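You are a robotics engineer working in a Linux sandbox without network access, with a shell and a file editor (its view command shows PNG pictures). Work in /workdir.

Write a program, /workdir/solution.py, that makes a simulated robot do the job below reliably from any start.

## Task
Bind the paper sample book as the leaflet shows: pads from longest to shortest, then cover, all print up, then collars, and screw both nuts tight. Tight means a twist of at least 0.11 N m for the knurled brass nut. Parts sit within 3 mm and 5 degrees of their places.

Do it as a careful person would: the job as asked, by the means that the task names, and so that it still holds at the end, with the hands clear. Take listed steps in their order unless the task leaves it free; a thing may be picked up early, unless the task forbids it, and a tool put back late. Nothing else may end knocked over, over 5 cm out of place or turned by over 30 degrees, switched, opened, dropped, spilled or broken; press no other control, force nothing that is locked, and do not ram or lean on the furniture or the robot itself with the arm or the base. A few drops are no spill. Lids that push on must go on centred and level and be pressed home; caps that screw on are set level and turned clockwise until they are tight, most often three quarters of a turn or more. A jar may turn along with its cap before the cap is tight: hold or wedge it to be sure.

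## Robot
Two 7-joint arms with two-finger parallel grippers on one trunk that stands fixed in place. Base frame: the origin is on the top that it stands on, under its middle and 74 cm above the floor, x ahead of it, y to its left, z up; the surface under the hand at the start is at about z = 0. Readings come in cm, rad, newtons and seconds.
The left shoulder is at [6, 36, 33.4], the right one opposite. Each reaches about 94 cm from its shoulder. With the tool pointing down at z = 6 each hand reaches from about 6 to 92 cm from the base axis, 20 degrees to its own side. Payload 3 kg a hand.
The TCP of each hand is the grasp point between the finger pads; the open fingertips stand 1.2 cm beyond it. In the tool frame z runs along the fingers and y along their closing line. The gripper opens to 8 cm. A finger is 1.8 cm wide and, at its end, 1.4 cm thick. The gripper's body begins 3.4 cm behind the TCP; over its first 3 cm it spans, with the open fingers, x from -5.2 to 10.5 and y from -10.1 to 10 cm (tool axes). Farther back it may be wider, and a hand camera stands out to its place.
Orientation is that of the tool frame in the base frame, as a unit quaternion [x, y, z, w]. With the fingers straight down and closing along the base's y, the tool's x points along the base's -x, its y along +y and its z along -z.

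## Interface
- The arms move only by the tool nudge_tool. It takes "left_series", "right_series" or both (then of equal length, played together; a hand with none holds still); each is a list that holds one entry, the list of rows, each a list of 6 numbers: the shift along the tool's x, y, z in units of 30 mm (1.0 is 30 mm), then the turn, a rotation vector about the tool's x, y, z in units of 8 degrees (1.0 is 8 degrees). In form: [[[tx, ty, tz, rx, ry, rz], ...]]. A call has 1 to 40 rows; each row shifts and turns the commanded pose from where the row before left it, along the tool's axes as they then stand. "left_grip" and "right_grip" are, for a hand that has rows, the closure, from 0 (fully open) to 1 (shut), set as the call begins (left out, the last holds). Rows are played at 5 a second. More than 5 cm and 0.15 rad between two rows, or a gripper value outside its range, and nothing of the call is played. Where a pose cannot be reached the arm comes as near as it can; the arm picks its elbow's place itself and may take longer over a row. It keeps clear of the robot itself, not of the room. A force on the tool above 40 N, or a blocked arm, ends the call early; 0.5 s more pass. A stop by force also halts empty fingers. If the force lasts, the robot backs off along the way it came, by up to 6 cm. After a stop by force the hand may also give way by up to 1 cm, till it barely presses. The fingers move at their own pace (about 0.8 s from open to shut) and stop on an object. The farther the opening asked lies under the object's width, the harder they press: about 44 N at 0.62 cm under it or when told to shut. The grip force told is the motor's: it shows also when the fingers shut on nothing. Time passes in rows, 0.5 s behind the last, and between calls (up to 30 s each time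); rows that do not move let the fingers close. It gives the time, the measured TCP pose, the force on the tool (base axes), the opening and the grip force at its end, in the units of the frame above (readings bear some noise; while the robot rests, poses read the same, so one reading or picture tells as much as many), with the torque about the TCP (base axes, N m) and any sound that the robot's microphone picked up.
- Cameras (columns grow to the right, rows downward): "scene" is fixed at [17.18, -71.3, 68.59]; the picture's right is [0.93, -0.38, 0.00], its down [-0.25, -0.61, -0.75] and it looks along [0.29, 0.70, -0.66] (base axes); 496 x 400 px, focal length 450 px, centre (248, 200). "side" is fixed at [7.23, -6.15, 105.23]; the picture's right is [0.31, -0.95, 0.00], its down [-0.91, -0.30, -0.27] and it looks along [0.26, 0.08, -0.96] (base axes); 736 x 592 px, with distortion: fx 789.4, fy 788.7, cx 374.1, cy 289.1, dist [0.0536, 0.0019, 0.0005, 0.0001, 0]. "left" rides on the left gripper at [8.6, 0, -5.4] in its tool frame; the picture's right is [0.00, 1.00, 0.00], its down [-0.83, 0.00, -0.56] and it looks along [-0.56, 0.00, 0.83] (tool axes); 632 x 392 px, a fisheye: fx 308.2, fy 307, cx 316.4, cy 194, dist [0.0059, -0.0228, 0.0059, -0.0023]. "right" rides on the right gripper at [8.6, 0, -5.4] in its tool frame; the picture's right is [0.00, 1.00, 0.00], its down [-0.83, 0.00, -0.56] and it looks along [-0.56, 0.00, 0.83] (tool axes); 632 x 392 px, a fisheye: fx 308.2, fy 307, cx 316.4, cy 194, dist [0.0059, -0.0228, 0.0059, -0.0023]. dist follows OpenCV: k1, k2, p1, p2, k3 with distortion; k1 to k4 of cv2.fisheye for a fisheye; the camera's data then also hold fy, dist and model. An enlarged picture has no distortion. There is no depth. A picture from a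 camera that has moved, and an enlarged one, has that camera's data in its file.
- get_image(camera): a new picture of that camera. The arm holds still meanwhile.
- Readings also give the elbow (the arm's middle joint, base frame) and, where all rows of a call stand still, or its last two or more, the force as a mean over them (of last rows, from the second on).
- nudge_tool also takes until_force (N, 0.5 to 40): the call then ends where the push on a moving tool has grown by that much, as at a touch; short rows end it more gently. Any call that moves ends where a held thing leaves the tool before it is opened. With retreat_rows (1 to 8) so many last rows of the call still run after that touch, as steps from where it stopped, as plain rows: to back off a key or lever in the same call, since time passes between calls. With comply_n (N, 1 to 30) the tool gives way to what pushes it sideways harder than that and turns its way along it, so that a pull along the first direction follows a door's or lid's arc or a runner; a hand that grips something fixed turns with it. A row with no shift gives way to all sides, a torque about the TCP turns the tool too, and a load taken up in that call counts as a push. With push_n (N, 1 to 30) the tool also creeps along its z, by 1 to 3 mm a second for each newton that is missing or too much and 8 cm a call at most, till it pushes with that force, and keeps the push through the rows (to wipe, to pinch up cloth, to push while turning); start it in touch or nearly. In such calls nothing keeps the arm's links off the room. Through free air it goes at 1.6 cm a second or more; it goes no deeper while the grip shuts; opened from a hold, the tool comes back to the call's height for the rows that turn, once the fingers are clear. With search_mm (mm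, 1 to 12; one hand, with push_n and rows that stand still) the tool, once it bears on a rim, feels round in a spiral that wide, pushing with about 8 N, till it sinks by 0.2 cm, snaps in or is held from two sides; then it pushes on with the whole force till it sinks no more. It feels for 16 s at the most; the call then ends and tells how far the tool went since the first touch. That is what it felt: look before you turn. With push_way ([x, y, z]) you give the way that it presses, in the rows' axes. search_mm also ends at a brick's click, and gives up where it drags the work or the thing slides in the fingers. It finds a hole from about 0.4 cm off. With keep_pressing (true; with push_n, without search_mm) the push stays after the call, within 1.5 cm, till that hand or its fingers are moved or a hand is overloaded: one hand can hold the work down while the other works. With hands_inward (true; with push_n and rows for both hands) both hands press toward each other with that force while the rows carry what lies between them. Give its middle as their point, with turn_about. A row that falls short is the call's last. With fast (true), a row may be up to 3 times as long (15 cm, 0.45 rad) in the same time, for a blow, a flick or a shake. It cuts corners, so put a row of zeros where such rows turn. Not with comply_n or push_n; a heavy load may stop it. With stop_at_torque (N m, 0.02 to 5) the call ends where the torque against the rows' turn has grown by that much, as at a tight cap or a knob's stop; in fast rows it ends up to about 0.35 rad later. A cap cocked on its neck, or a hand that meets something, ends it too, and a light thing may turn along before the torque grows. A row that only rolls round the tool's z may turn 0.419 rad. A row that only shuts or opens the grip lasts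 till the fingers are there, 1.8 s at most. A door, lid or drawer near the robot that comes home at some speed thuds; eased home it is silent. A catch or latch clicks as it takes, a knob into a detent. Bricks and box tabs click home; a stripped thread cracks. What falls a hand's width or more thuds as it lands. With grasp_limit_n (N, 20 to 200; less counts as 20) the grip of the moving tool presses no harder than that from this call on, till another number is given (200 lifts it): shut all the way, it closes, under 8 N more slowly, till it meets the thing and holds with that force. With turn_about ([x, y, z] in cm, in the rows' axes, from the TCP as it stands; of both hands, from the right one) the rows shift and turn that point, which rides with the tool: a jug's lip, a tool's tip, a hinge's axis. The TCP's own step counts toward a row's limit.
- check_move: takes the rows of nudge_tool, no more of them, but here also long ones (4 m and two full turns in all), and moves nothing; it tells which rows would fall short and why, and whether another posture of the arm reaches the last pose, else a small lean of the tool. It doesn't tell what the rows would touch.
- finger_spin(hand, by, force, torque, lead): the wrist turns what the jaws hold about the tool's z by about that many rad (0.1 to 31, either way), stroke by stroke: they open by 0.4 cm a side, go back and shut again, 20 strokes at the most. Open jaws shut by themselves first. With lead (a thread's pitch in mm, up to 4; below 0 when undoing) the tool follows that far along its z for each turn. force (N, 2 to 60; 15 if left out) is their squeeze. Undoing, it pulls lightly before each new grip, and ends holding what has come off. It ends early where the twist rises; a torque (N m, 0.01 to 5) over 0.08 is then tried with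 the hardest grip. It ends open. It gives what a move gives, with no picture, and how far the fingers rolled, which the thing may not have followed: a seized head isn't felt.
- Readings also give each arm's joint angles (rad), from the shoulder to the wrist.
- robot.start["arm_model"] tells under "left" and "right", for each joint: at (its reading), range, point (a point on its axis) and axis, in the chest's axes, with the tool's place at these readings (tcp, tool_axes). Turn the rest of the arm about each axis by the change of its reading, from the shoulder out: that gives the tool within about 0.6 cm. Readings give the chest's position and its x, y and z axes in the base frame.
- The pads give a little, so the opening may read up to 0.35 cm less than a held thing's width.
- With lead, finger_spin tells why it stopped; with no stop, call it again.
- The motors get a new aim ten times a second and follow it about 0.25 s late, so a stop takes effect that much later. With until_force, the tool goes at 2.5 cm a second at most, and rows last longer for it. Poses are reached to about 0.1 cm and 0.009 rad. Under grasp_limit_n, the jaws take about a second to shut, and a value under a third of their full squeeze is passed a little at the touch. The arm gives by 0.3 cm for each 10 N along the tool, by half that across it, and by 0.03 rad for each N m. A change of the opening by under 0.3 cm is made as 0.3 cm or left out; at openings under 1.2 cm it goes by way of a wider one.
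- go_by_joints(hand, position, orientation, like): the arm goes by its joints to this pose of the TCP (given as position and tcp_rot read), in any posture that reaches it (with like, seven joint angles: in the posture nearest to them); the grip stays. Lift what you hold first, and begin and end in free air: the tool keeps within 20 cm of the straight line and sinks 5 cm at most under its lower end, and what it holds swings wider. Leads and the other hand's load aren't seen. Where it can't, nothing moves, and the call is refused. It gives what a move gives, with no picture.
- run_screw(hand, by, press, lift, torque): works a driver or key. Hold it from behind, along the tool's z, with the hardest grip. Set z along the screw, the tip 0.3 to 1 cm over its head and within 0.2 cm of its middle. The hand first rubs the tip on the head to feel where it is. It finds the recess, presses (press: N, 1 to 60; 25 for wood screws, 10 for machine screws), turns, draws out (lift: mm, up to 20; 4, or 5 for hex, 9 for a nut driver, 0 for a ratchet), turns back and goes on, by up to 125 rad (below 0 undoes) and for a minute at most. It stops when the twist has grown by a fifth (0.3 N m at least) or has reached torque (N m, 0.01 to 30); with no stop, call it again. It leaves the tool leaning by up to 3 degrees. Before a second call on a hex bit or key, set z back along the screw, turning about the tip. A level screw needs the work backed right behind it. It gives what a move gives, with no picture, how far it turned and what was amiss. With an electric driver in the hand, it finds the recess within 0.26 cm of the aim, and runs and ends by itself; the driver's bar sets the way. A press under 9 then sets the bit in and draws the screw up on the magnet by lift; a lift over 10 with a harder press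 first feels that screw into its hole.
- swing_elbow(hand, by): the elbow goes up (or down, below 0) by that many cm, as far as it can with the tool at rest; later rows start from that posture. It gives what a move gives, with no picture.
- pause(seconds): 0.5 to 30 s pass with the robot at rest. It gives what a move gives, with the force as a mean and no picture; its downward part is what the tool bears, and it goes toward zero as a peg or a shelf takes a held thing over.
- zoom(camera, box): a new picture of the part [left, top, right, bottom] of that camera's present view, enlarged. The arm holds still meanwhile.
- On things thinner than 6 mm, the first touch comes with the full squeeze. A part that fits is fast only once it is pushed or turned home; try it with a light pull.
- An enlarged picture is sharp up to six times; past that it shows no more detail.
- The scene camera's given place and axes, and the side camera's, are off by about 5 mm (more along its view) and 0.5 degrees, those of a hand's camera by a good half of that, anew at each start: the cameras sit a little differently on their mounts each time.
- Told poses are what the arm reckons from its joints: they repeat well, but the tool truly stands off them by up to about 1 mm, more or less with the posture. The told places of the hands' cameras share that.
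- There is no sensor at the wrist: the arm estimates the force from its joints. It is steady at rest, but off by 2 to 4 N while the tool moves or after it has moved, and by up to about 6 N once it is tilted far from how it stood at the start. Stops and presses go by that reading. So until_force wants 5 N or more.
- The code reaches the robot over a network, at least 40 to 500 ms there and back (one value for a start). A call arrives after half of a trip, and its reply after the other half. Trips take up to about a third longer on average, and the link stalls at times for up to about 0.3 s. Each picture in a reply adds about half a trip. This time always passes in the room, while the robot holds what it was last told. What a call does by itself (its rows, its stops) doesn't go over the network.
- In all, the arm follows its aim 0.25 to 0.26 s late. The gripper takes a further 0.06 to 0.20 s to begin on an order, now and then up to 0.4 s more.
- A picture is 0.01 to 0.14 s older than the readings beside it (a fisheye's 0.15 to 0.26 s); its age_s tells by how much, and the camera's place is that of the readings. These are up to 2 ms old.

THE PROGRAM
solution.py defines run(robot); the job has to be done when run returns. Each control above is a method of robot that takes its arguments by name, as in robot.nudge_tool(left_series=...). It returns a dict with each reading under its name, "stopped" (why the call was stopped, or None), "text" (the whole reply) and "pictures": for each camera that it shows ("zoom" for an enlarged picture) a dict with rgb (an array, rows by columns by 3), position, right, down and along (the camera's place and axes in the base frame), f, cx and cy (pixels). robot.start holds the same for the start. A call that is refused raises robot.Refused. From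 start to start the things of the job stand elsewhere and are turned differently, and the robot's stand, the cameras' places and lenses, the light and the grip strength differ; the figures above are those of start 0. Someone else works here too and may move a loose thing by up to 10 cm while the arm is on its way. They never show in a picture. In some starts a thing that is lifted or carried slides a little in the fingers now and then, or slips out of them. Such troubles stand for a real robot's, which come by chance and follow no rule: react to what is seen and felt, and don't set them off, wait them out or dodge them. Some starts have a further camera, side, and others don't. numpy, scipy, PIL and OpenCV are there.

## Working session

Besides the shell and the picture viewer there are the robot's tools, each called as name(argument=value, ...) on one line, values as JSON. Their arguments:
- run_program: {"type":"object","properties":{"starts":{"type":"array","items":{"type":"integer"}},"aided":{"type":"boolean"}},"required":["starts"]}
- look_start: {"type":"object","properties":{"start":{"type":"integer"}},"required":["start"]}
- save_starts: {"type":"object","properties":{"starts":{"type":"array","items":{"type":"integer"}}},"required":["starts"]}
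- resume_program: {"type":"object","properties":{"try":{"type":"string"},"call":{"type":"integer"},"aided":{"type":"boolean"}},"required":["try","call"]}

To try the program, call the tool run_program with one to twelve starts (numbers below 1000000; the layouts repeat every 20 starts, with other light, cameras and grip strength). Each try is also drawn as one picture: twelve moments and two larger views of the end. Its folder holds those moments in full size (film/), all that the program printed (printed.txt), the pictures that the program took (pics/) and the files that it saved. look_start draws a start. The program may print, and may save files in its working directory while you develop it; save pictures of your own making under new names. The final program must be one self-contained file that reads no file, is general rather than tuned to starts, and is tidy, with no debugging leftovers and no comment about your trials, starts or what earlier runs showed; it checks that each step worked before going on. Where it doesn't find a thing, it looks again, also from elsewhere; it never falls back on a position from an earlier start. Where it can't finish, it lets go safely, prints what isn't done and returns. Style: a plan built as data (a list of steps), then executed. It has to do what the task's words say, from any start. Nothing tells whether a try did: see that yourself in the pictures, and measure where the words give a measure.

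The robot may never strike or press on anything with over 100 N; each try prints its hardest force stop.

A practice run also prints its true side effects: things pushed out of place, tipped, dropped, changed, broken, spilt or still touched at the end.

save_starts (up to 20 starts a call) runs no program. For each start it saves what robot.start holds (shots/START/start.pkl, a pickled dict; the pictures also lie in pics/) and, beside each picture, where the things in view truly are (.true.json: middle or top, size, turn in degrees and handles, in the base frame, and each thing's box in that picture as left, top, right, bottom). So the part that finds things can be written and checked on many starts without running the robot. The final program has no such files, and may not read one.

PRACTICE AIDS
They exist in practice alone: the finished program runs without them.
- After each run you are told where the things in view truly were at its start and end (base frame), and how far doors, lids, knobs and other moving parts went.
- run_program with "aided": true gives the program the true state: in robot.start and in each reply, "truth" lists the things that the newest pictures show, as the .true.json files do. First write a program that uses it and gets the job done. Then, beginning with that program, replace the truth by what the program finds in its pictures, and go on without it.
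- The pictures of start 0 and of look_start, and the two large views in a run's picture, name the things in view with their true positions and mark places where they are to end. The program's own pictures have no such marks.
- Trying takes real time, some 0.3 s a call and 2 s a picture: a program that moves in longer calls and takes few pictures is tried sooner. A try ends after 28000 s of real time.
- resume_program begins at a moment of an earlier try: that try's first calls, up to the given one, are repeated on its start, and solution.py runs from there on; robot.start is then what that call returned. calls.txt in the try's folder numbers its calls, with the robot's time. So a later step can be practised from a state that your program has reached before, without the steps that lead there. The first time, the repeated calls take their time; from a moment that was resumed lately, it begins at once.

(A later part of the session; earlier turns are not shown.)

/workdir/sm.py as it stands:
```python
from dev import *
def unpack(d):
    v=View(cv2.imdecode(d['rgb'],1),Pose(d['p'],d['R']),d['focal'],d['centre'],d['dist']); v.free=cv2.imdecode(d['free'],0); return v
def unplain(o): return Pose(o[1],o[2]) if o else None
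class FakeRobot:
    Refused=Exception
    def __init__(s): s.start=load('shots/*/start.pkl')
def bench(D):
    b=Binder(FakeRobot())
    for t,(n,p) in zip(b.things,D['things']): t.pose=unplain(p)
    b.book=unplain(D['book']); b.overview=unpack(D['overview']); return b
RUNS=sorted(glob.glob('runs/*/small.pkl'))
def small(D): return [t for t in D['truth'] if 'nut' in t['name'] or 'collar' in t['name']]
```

```bash
cd /workdir && ls src && wc -l src/* && cat src/f_bench.py
```

```text
a_geometry.py
b_shapes.py
c_things.py
d_vision.py
e_hands.py
f_bench.py
g_job.py
z_debug.py
   101 src/a_geometry.py
   102 src/b_shapes.py
   133 src/c_things.py
   297 src/d_vision.py
   221 src/e_hands.py
   420 src/f_bench.py
   633 src/g_job.py
   151 src/z_debug.py
  2058 total
# ------------------------------------------------------------------------------------- bench

SURVEY_POSE = Pose((24, 0, 30), pointing_down(0))
PARKING = {"left": Pose((45, 48, 45), pointing_down(0)), "right": Pose((45, -48, 45), pointing_down(0))}
TABLE_MIDDLE, TABLE_SIZE = np.array([36, 0, 1.5]), (54, 104)
AISLE_X = 36
APPROACH = 3.5


class Bench:
    """What is where on the table, how to get about among it, and how to find it."""

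    def __init__(self, robot):
        link = Link(robot)
        self.left = Hand(link, "left", shoulder=(6, 36), middle_yaw=-80)
        self.right = Hand(link, "right", shoulder=(6, -36), middle_yaw=95)
        self.back_board = Thing("back board", Slab(20, SHEET_WIDTH, 0.4), BLACK, MAT_TOP + 0.2)
        self.sheets = [sheet(name, length, 0.6, colour) for name, length, colour in PADS]
        self.sheets.append(sheet("cover", 8.4, 0.3, BLACK))
        self.collars = [Thing("collar", COLLAR, STEEL, COLLAR.half[2]) for _ in POST_OFFSETS]
        self.nuts = [Thing("nut", NUT, BRASS, NUT.half[2]) for _ in POST_OFFSETS]
        self.mat = Thing("mat", Slab(27, 15, MAT_TOP), GREEN, MAT_TOP / 2)
        self.pad_boards = [Thing("pad board", PAD_BOARD, WOOD, BOARD_TOP / 2) for _ in range(2)]
        self.cover_board = Thing("cover board", COVER_BOARD, WOOD, BOARD_TOP / 2)
        self.leaflet = Thing("leaflet", Slab(42, 29.7, 0.05), WHITE, 0)
        self.supports = [self.mat, *self.pad_boards, self.cover_board]
        self.layers = [self.back_board, *self.sheets]
        self.things = [*self.supports, self.leaflet, *self.layers, *self.collars, *self.nuts]
        self.book = self.overview = None
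        self.back_board.bound = True
        top = -POST_LENGTH - 2 * self.back_board.half[2]
        for layer in self.layers:
            layer.seat = Pose(top * Z - layer.mouth)
            top += 2 * layer.half[2]
        for y, collar, nut in zip(POST_OFFSETS, self.collars, self.nuts):
            collar.seat, nut.seat = Pose((0, y, top) - collar.mouth), Pose((0, y, -NUT_SLIP_ON) - nut.mouth)

    def set_book(self, pose):
        self.book = pose
        for thing in self.things:
            if thing.bound:
                thing.pose = pose @ thing.seat

    def ground_under(self, thing, pose):
        return surface_heights(self.blocks(thing), pose @ (0.3 * thing.grid)).max()

    def let_fall(self, thing):
        """A thing that was last known in the air is expected on what lies under that place."""
        if thing.pose:
            resting = self.ground_under(thing, thing.pose) + thing.depth(thing.pose.R)
            thing.pose = thing.pose.at_height(min(thing.pose.p[2], resting + 0.3))

    # Getting about

    def blocks(self, *ignored):
        ignored += (self.left.load, self.right.load)
        blocks = [block for thing in self.things if thing.pose and thing not in ignored for block in thing.blocks()]
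        posts = POST_OFFSETS if self.book else ()
        return blocks + [Block(self.book @ Pose(y * Y), np.array([0.25, 0.25, 0]), 0.25) for y in posts]

    def has_room(self, tool, opening, thing=None, padding=0.3):
        """Whether the hand fits in at this pose, its fingers on either side of the thing."""
        blocks = self.blocks(thing)
        return (distances(blocks, tool @ np.vstack(finger_parts(opening)), padding).min() > 0.07
                and distances(blocks, tool @ HAND_BODY, 0.3).min() > 0.05)

    @staticmethod
    def in_aisle(pose, height):
        return Pose((AISLE_X, pose.p[1], height), pose.R)

    def can_reach(self, hand, tool):
        return hand.reaches(self.in_aisle(tool, max(tool.p[2], 10)), tool.shifted(APPROACH * Z), tool)

    def routes(self, start, goal):
        """Ways from one pose to another, short and low ones first."""
        routes = [[goal]]
        for height in (6, 8, 10, 12, 15, 20, 32):
            if height >= min(start.p[2], goal.p[2]):
                up, down = (pose.at_height(max(height, pose.p[2])) for pose in (start, goal))
                out, back = self.in_aisle(start, height), self.in_aisle(goal, height)
                routes += [[*via, goal] for via in ([up, down], [out, down], [up, back], [out, back],
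                                                    [up, out, back, down])]
        return sorted(routes, key=lambda route: max(pose.p[2] for pose in route) + sum(
            np.linalg.norm(b.p - a.p) for a, b in zip([start, *route], route)))

    def travel(self, hand, goal, opening=None):
        """Take the hand, with its load, to the goal by a way that is clear."""
        points = [HAND_BODY, *finger_parts(hand.opening), *finger_parts(opening or hand.opening)]
        points = np.vstack(points + ([hand.hold @ hand.load.grid] if hand.load else []))
        blocks = self.blocks()

        def clearance(poses):
            return distances(blocks, np.array([pose @ points for pose in poses]), 0.3).min()

        needed = min(1.0, clearance([hand.aim, goal]) - 0.1)
        clear = (route for route in self.routes(hand.aim, goal) if clearance(hand.path(route, 1.5)) >= needed)
        for route in itertools.islice(clear, 10):
            if hand.reaches(*route):
                with_pauses = [pose for corner in route for pose in (corner, corner)]
                hand.move(*with_pauses, step=2.5 if hand.load else 4.0, opening=opening)
                return
        raise Setback(f"the {hand.side} hand has no clear way")

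    def return_to(self, hand, station):
        """Go to a pose high over the table; by the joints, if the wrist is too wound up for a straight way."""
        try:
            self.travel(hand, station)
        except Setback:
            hand.rise(32, 27, 22, 17)
            if hand.aim.p[2] < 16:
                raise
        hand.keep_posture(station)

    def park(self, hand):
        if np.linalg.norm(hand.aim.p - PARKING[hand.side].p) > 2:
            self.return_to(hand, PARKING[hand.side])

    def stand_over(self, hand, point, spot, yaw):
        """Bring the hand to where the point lies at this spot of the tool's frame, if possible not behind the book."""
        def hidden(tool):
            sight = point + np.linspace(1.2, 8, 15)[:, None] * unit(tool @ hand.mount.p - point)
            return distances(stack, sight - 0.5 * Z, padding=0.5).min() < 0

        stack = [block for layer in self.layers if layer.bound for block in layer.blocks()]
        turns = [(pointing_down(yaw + swing, pitch), rise) for pitch in (0, 25, -15) for rise in (0, 4)
                 for swing in (0, -20, 20, -60, -100, -140, -180)]
        for tool in sorted((Pose(point - R @ spot + rise * Z, R) for R, rise in turns), key=hidden):
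            if self.has_room(tool.shifted(-Z), FULL_OPENING, padding=1) and hand.reaches(self.in_aisle(tool, 15), tool):
                self.travel(hand, tool)
                return
        raise Setback(f"the {hand.side} hand cannot get a view")

    # Finding the large things

    def survey(self):
        """Look over the whole table from above, and bring the places of the large things up to date."""
        self.park(self.right)
        self.return_to(self.left, SURVEY_POSE)
        self.left.open(1.5)
        self.overview = self.left.look()
        self.find_leaflet()
        for thing in self.sheets:
            if not thing.bound:
                self.let_fall(thing)
                thing.pose = self.spot(thing)
        if self.cover_board.pose is None:
            cover = self.sheets[-1].pose.at_height(self.cover_board.height)
            self.cover_board.pose = max((pose @ Pose(-COVER_SLOT * X) for pose in (cover, end_for_end(cover))),
                                        key=lambda pose: self.overview.colour_contrast(self.cover_board, pose))
        for support in self.supports:
            support.pose = self.spot(support, hidden_by=self.sheets + self.supports, good=0.65)
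        self.find_book()

    def spot(self, thing, hidden_by=(), good=0.8):
        """The pose of a flat thing in the overview: where it last was or, failing that, anywhere."""
        def merit(match):
            rivals = PALETTE if thing in self.layers else ()
            return match.score + 0.6 * view.colour_contrast(thing, match.pose, rivals) - thing.doubt(match.pose)

        def fits_around(pose):
            nudges = (0 * X, X, -X, Y, -Y) if thing in self.supports else (0 * X, X, -X)
            return [fit([view], thing.shape, pose @ Pose(nudge), LYING_FLAT, 0.6) for nudge in nudges]

        view = self.overview.without(other.pose @ other.corners for other in (self.leaflet, *hidden_by)
                                     if other.pose and other is not thing)
        matches = fits_around(thing.pose) if thing.pose else []
        if max(map(merit, matches), default=0) < good:
            chart = view.from_above(TABLE_MIDDLE, TABLE_SIZE, 4.5)
            turns = [level((*view.camera.p[:2], thing.height), yaw) for yaw in range(0, 180, 3)]
            for start in search(chart, Slab(*2 * thing.half), turns, thing.colour, count=4, apart=2.5):
                matches += fits_around(start.pose)
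        best = max(matches, key=merit)
        if merit(best) < 0.45 and thing.pose:
            return thing.pose
        if merit(best) < 0.3:
            raise Setback(f"the {thing.name} is not to be seen")
        if thing.pose and abs(wrap(best.pose.yaw - thing.pose.yaw)) > 90:
            return end_for_end(best.pose)
        return best.pose

    def find_leaflet(self):
        """The leaflet leans back from the far side of the table; its foot gives it away."""
        if self.leaflet.pose is None:
            foot, slope = Slab(42, 3, 0.05), turn(X, LEAFLET_SLOPE)
            far_side = TABLE_MIDDLE + TABLE_SIZE[0] / 3 * X
            turns = [Pose(far_side, turn(Z, yaw) @ slope).at_height(1.5 * slope[2, 1]) for yaw in range(-110, -69, 2)]
            feet = search(self.overview.from_above(TABLE_MIDDLE, TABLE_SIZE, 4.5), foot, turns, WHITE, count=6, apart=1.5)
            starts = [match.pose @ Pose((self.leaflet.half[1] - 1.5) * Y) for match in feet]
        else:
            starts = [self.leaflet.pose]
        self.leaflet.pose = best_of(fit([self.overview], self.leaflet.shape, start, LYING_FLAT, 1.0)
                                    for start in starts).pose

    def find_book(self):
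        """A book that shows nowhere else is taken to be covered; the posts are measured anew before each use."""
        if self.book and self.match_posts(self.left, self.book, play=0.8).score > 0.55:
            return
        top = [layer for layer in self.layers if layer.bound][-1]
        outline = self.spot(top)
        guesses = [(pose @ top.seat.inverse).at_height(TIP_HEIGHT) for pose in (outline, end_for_end(outline))]
        match = best_of(self.match_posts(self.left, guess, play=2.0) for guess in guesses)
        if match.score > (0.55 if self.book else 0.4):
            self.set_book(match.pose)
        elif self.book is None:
            raise Setback("the posts are not to be seen")

    def posts_in_sight(self):
        """What shows of the posts' upper ends just now."""
        return Group(*[(NUT, nut.seat.p) if nut.bound else (post_tip(0.9 if collar.bound else THREAD_LENGTH), y * Y)
                       for y, collar, nut in zip(POST_OFFSETS, self.collars, self.nuts)])

    def match_posts(self, hand, guess, play, depth=0.0):
        """Find the posts within `play` cm of the guess and within `depth` cm along the line of sight."""
        shape = self.posts_in_sight()
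        view = hand.look(guess @ box_corners(shape.half + play / 2))
        if hand.load:
            view.cover(hand.pose @ hand.hold @ hand.load.corners)
        ray = unit(guess.p - view.camera.p)
        poses = [guess] + [level(guess.p + d * ray, guess.yaw + swing)
                           for d in np.arange(-depth, depth + 0.1, 0.25) for swing in (0, -3, 3, -7, 7)]
        return identify([view], shape, poses, (0.5, 0.5, depth + FIXED, FIXED, FIXED, 3), play, good=0.75)

    def locate_posts(self, hand):
        match = self.match_posts(hand, self.book, play=1.5, depth=0 if self.nuts[0].bound else 0.25)
        if match.score < 0.5 or abs(match.pose.p[2] - TIP_HEIGHT) > 0.4:
            raise Setback("the posts are not where they were")
        self.set_book(match.pose)

    def calibrate(self, hand):
        """Seen from all round, the posts show how the hand's camera is shifted on its mount."""
        facing = self.book.yaw - (180 if hand is self.left else 0)
        rows, offsets, yaws = [], [], []
        for swing in (100, 35, -35, -100):
            self.stand_over(hand, self.book.p, (2, 0, 4), facing + swing)
            match = self.match_posts(hand, self.book, play=2.0, depth=1.0)
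            if match.score < 0.55:
                raise Setback("the posts are not where they were")
            rows.append(np.hstack([(hand.pose @ hand.mount).R, -np.eye(3)[:, :2]]))
            offsets.append(TIP_HEIGHT * Z - match.pose.p)
            yaws.append(match.pose.yaw)
        rows, offsets = np.vstack(rows), np.concatenate(offsets)
        solution = np.linalg.lstsq(rows, offsets, rcond=None)[0]
        if np.abs(rows @ solution - offsets).max() > 0.15:
            raise Setback("the views of the posts disagree")
        hand.mount, hand.calibrated = hand.mount @ Pose(solution[:3]), True
        self.set_book(level((*solution[3:], TIP_HEIGHT), yaws[1]))

    # Finding the loose parts

    def refine(self, thing, views, poses, play):
        """Fit a loose part in any attitude; if it may as well be lying flat on what is under it, take it so."""
        free = identify(views, thing.shape, poses, LOOSE, play, good=0.75)
        flat = fit(views, thing.shape, level(free.pose.p, free.pose.yaw), LEVEL, 0.25)
        if flat.score < free.score - 0.06:
            return free
        under = surface_heights(self.blocks(thing), flat.pose @ (thing.grid * (0.3 if thing.is_round else 0.8)))
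        rise, sight = under.max() + thing.half[2] - flat.pose.p[2], flat.pose.p - views[0].camera.p
        if abs(rise) > max(0.4, 0.02 * np.linalg.norm(sight)):
            return flat
        return Match(flat.pose.shifted(rise * (Z if abs(rise) < 0.25 else sight / sight[2])), flat.score)

    def shows_sheet(self, view, thing, pose, least):
        """Whether this very sheet shows at the pose, and not one that is a little longer or shorter."""
        scores = {other: fit([view], other.shape, pose @ Pose((thing.half[0] - other.half[0]) * X), LOOSE, 0.25).score
                  for other in self.sheets if not other.bound}
        return scores[thing] > max(least, max(scores.values()) - 0.03) and holes_shown(view, thing, pose) > 0.42

    def find_sheet(self, thing):
        """Enlarge the sheet in the overview; unless it plainly lies flat and print up, look closely from either side."""
        guess = thing.pose
        views = [self.left.look(guess @ box_corners(thing.half + 1.2 * (X + Y)))]
        for spot, swing in ((None, 0), ((4, 0, 15), 0), ((1, 0, 14), -180)):
            if spot:
                self.stand_over(self.left, guess.p, spot, (guess.yaw + 45) % 180 - 135 + swing)
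                views = [self.left.look(), views[0]]
            pose, score = match_sheet(views, thing, guess, self.overview.camera.p)
            thing.face_down = not shows_print(views[0], thing, pose)
            plain = pose.tilt < 3 and not thing.face_down
            if (spot or plain) and self.shows_sheet(views[0], thing, pose, least=0.5 if spot else 0.65):
                thing.pose = self.refine(thing, views, [pose], play=0.5).pose
                return
            if score > 0.45:
                guess = pose
        thing.mirages.append(guess.p)
        raise Setback(f"the {thing.name} is not to be seen")

    def refit_boards(self, views, near):
        """Take the exact places of the boards near a point from close views."""
        for board in (*self.pad_boards, self.cover_board):
            if (np.abs(board.pose.inverse @ near)[:2] < board.half[:2] + 4).all():
                board.pose = fit(views, board.shape, board.pose, (0.2, 0.2, FIXED, FIXED, FIXED, 0.5), 0.5).pose

    def lying_at(self, part, views, view, pose):
        """Fits of a collar or nut that one of the views shows at this pose, at each height where it might rest."""
        blocks = self.blocks(self.leaflet, *self.collars, *self.nuts)
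        ray = (pose.p - view.camera.p) / (pose.p - view.camera.p)[2]
        for ground in {0.0, *(round(block.pose.p[2] + block.half[2], 1) for block in blocks)}:
            there = pose.shifted(ray * (ground + part.depth(pose.R) - pose.p[2]))
            if np.abs(surface_heights(blocks, there.p + 1.5 * part.grid) - ground).min() < 0.1:
                yield fit(views, part.shape, there, ROUGHLY, 0.25)

    def sightings(self, kinds, middle):
        """Look at a stretch of the table from above and aslant; lists what might be a collar or nut there."""
        printed = [thing.pose @ thing.corners for thing in (self.leaflet, *self.sheets) if not thing.bound]
        tiles, pictures = (middle - 4.5 * Y, middle + 4.5 * Y), []
        for spot in ((1, 0, 16), (-5, 0, 9)):
            self.stand_over(self.left, middle, spot, 0)
            pictures.append([self.left.look(tile + box_corners((8.5, 5.5, 0))).without(printed) for tile in tiles])
        for tile, views in zip(tiles, zip(*pictures)):
            for view, kind in itertools.product(views, kinds):
                patch = view.from_above(tile, (20, 12), 18)
                for start in search(patch, kind.shape, attitudes(kind.shape, tile), kind.colour, count=4, apart=1.3):
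                    for match in self.lying_at(kind, views, view, start.pose):
                        yield kind.shape, Match(match.pose, match.score + 0.25 * start.score - kind.doubt(match.pose))

    def places_taken(self, parts):
        return [other.pose.p for other in self.collars + self.nuts if other.pose and other not in parts]

    def sweep_for(self, parts, near, stretches=None):
        """Search for collars and nuts, stretch by stretch and nearest first, until each has a convincing place."""
        kinds = {part.shape: part for part in parts}.values()
        middle = self.cover_board.pose.at_height(0.7).p
        middles = [middle + (x, y, 0) for x in (0, -17) for y in (-9, 9, -27, 27)]
        middles += [self.book @ offset for offset in ((-5, 0, -2), (-5, 4.5, -6.5), (-5, -4.5, -6.5))]
        sightings, found = [], {}
        for middle in sorted(middles, key=lambda middle: np.linalg.norm(middle - near))[:stretches]:
            sightings += self.sightings(kinds, middle)
            found = share_out(parts, sightings, self.places_taken(parts))
            if len(found) == len(parts) and min(match.score for match in found.values()) > 0.66:
                break
        for part in parts:
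            part.pose = found[part].pose if part in found else None

    def examine(self, part):
        """Take two close views of the place where a collar or nut is thought to be."""
        near, views, surroundings = part.pose.p, [], []
        for spot in ((-2, -2, 7), (1, 4, 6)):
            self.stand_over(self.left, near, spot, 0)
            views.append(self.left.look(near + box_corners((1.5, 1.5, 1))))
            surroundings.append(self.left.look())
        self.refit_boards(surroundings, near)
        matches = [identify(views, part.shape, [part.pose], LOOSE, play=0.8, good=0.75)]
        for view in views if matches[0].score < 0.75 else ():
            patch = view.from_above(near, (5, 5), 24)
            for start in likeliest(patch, part.shape, attitudes(part.shape, near, thorough=True), part.colour)[:6]:
                matches += self.lying_at(part, views, view, start.pose)
        found = share_out([part], [(part.shape, match) for match in matches], self.places_taken([part]))
        return self.refine(part, views, [found[part].pose], play=0.3) if found else Match(part.pose, 0.0)

    def find_small_part(self, part):
        """Make sure of a collar's or nut's place; where it is not there, search for it and try again."""
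        self.let_fall(part)
        near = (part.pose or self.cover_board.pose).p
        for _ in range(5):
            if part.pose is None:
                self.sweep_for([part], near)
            if part.pose:
                expected, match = part.pose, self.examine(part)
                part.pose = match.pose if match.score > 0.58 else None
                if part.pose is None:
                    part.mirages.append(expected.p)
                elif np.linalg.norm(match.pose.p - expected.p) < 0.8:
                    return
        raise Setback(f"a {part.name} is not to be found")


def leanings(thing, pose, eye):
    """Ways in which a sheet at this pose might lie higher or propped up and look much the same to the eye."""
    ray = (pose.p - eye) / (pose.p - eye)[2]
    along = unit(pose.R[:, 0] - pose.R[2, 0] * ray)
    slants = [(slope, 0) for slope in (0, -7, 7, -15, 15, -24, 24, -35, 35, -48, 48, -62, 62)]
    slants += itertools.product((0, -15, 15), (-22, 22, -42, 42, -62, 62))
    turns = [turn(Z, heading(along + np.tan(np.radians(slope)) * ray)) @ turn(Y, -slope) @ turn(X, roll)
             for slope, roll in slants]
    return [Pose(pose.p + (z - pose.p[2]) * ray, R) for z in np.arange(0.8, 7, 1.2) for R in turns
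            if z > thing.depth(R) - 0.7]


def match_sheet(views, thing, guess, eye):
    """See how a sheet lies, and at which of its ends the holes are. The guess is how it looked to the eye."""
    def fits_from(poses, reach):
        return [fit(views, thing.shape, pose, LOOSE, reach) for pose in poses if shows_face(pose)]

    def shows_face(pose):
        return angle_between(pose.R[:, 2], views[0].camera.p - pose.p) < 72

    best = fit(views, thing.shape, guess, LOOSE, 0.25)
    if best.score < 0.75:
        best = best_of([best, *fits_from(poses_by_colour(views, thing, guess)[:4], 0.4)])
    if best.score < 0.6:
        guesses = [guess, *filter(shows_face, leanings(thing, guess, eye))]
        rough = identify(views, thing.shape, guesses, LOOSE, play=2.5, good=0.75, colour=thing.colour)
        nudges = [Pose(R=turn(Z, yaw) @ turn(X, roll)) for yaw in (-3.5, 0, 3.5) for roll in (-10, 0, 10)]
        best = best_of([best, rough, *fits_from([rough.pose @ nudge for nudge in nudges], 0.55)])
    matches = [best]
    for _ in range(2):
        matches.append(fit(views, thing.shape, end_for_end(matches[-1].pose), LOOSE, 0.25))
    return max(matches, key=lambda match: match.score + 0.5 * holes_shown(views[0], thing, match.pose))


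def attitudes(shape, point, thorough=False):
    """Ways in which a collar or nut may lie at this point."""
    tilts = (25, 47, 68, 90) if thorough else (47, 90) if shape is COLLAR else (90,)
    turns = [np.eye(3)] + ([turn(Y, 180)] if shape is NUT else [])
    turns += [turn(Z, yaw) @ turn(Y, tilt) for tilt in tilts
              for yaw in range(0, 180 if shape is COLLAR and tilt == 90 else 360, 20)]
    return [Pose(point, R) for R in turns]


def share_out(parts, sightings, taken):
    """Give each part the best sighting of its shape that is not at a place already taken."""
    found, taken = {}, list(taken)
    for shape, match in sorted(sightings, key=lambda sighting: -sighting[1].score):
        wanting = [part for part in parts if part.shape is shape and part not in found]
        if wanting and match.score > 0.45 and all(np.linalg.norm(match.pose.p - p) > 1.4 for p in taken):
            found[wanting[0]] = match
            taken.append(match.pose.p)
    return found
```

```bash
cd /workdir && cat t57.py t50.py fd.py && cat build.py
```

```text
from t50 import *
N=0; seen=set()
for run,o,ns in cases(sys.argv[1]):
  for n in ns[:3]:
    F=pk(run,n); t=thing_of(F); T=truth_of(F,t)
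    if not T: continue
    g=Pose(*F['extra']['poses'][0]); tl=min(T['tilt'],180-T['tilt']); key=(run,t.name,len(F['views']),tuple(T['centre']))
    if np.linalg.norm((g.p-T['centre'])[:2])>5 or key in seen: continue
    seen.add(key); V=[unpack(v) for v in F['views']]; t0=time.time(); m=match_sheet(V,t,g,np.array([15.4,0,35.4])); e=np.linalg.norm(m.pose.p-T['centre']); N+=1
    ok=B.shows_sheet(V[0],t,m.pose,0.5); pr=shows_print(V[0],t,m.pose)
    if e>(0.6 if len(V)>1 else 1.3) or abs(m.pose.tilt-tl)>4 or not ok or pr!=(T['tilt']<90): print(run[2:3],run[-2:],n,t.name[:4],len(V),'T%d'%T['tilt'],'%.2f/%.1f/%.0f %.1fs'%(m.score,e,m.pose.tilt,time.time()-t0),ok,pr,'h%.2f'%holes_shown(V[0],t,m.pose),flush=True)
print(N)
from t33 import *
def cases(pattern):
    """(run, overview view maker, list of find_sheet fits) for each survey"""
    for d in sorted(glob.glob('runs/'+pattern)):
        run=os.path.basename(d); O=list(overviews(run)); k=-1; cur=[]; out=[]
        for l in open(d+'/log.txt'):
            if re.match(r'\s+#\d+ l open<survey',l): k+=1
            m=re.match(r'\s+fit(\d+) match_sheet<find_sheet',l)
            if m and os.path.exists('%s/dbg/%s.pkl'%(d,m.group(1))):
                if not out or out[-1][0]!=k: out.append((k,[]))
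                out[-1][1].append(m.group(1))
        if k+1!=len(O): print(run,'mismatch',k+1,len(O)); continue
        for k,ns in out: yield run,O[k],ns
def pk(run,n): return pickle.load(open('runs/%s/dbg/%s.pkl'%(run,n),'rb'))
if __name__=='__main__':
  for run,o,ns in cases(sys.argv[1]):
    F=pk(run,ns[0]); b=state(run,1); t=b.sheets[B.sheets.index(thing_of(F))]; T=truth_of(F,t)
    if not T: print(run,ns[0],t.name,'no truth'); continue
    b.overview=view_of(b,run,*o); t.pose=None
    try: p=b.spot(t)
    except Setback: print(run,ns[0],t.name,'unseen',T['centre'],T['tilt']); continue
    c=np.array(T['centre']); eye=b.overview.camera.p; c2=eye+(c-eye)*(p.p[2]-eye[2])/(c[2]-eye[2]); e=np.linalg.norm(c2-p.p)
    m=fit([b.overview],t.shape,p,LYING_FLAT,0.3).score; cc=b.overview.colour_contrast(t,p,b.sheets)
    if e>1.2 or m+0.6*cc<0.8: print(run,ns[0],t.name,'err %.1f score %.2f colour %.2f'%(e,m,cc),T['centre'],T['tilt'],flush=True)
from sm import *
import re
def fits(pattern,tag):
    for d in sorted(glob.glob('runs/'+pattern)):
        for l in open(d+'/log.txt'):
            m=re.match(r'\s+fit(\d+) (\S+) ',l)
            if m and re.search(tag,m.group(2)) and os.path.exists('%s/dbg/%s.pkl'%(d,m.group(1))):
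                yield d[5:]+'/'+m.group(1), m.group(2), pickle.load(open('%s/dbg/%s.pkl'%(d,m.group(1)),'rb'))
B=Binder(FakeRobot())
def thing_of(F):
    s=F['shape']
    if s[0]=='slab': return min(B.sheets,key=lambda t:abs(t.half[0]-s[1][0]))
    return B.nuts[0] if s[0]=='nut' else B.collars[0]
def truth_of(F,t):
    T=[x for x in F['truth'] or [] if t.name.split()[0] in x['name'] and 'board' not in x['name']]
    return min(T,key=lambda x:np.linalg.norm(x['centre']-F['pose'][0])) if T else None
"""build.py [final] [key=value ...] [exp=file]"""
import glob,sys
src=''.join(open(f).read() for f in sorted(glob.glob('/workdir/src/[a-y]_*.py')))
if 'final' not in sys.argv:
    kv=dict(a.split('=',1) for a in sys.argv[1:] if '=' in a); exp=kv.pop('exp',None)
    cfg=''.join('_CFG[%r] = %s\n'%(k,repr(v) if k=='resume' else v) for k,v in kv.items())
    src+=open('/workdir/src/z_debug.py').read().replace('#CFG#',cfg)
    if exp: src+=open(exp).read()
compile(src,'solution.py','exec'); open('/workdir/solution.py','w').write(src); print(len(src.splitlines()),'lines')
```

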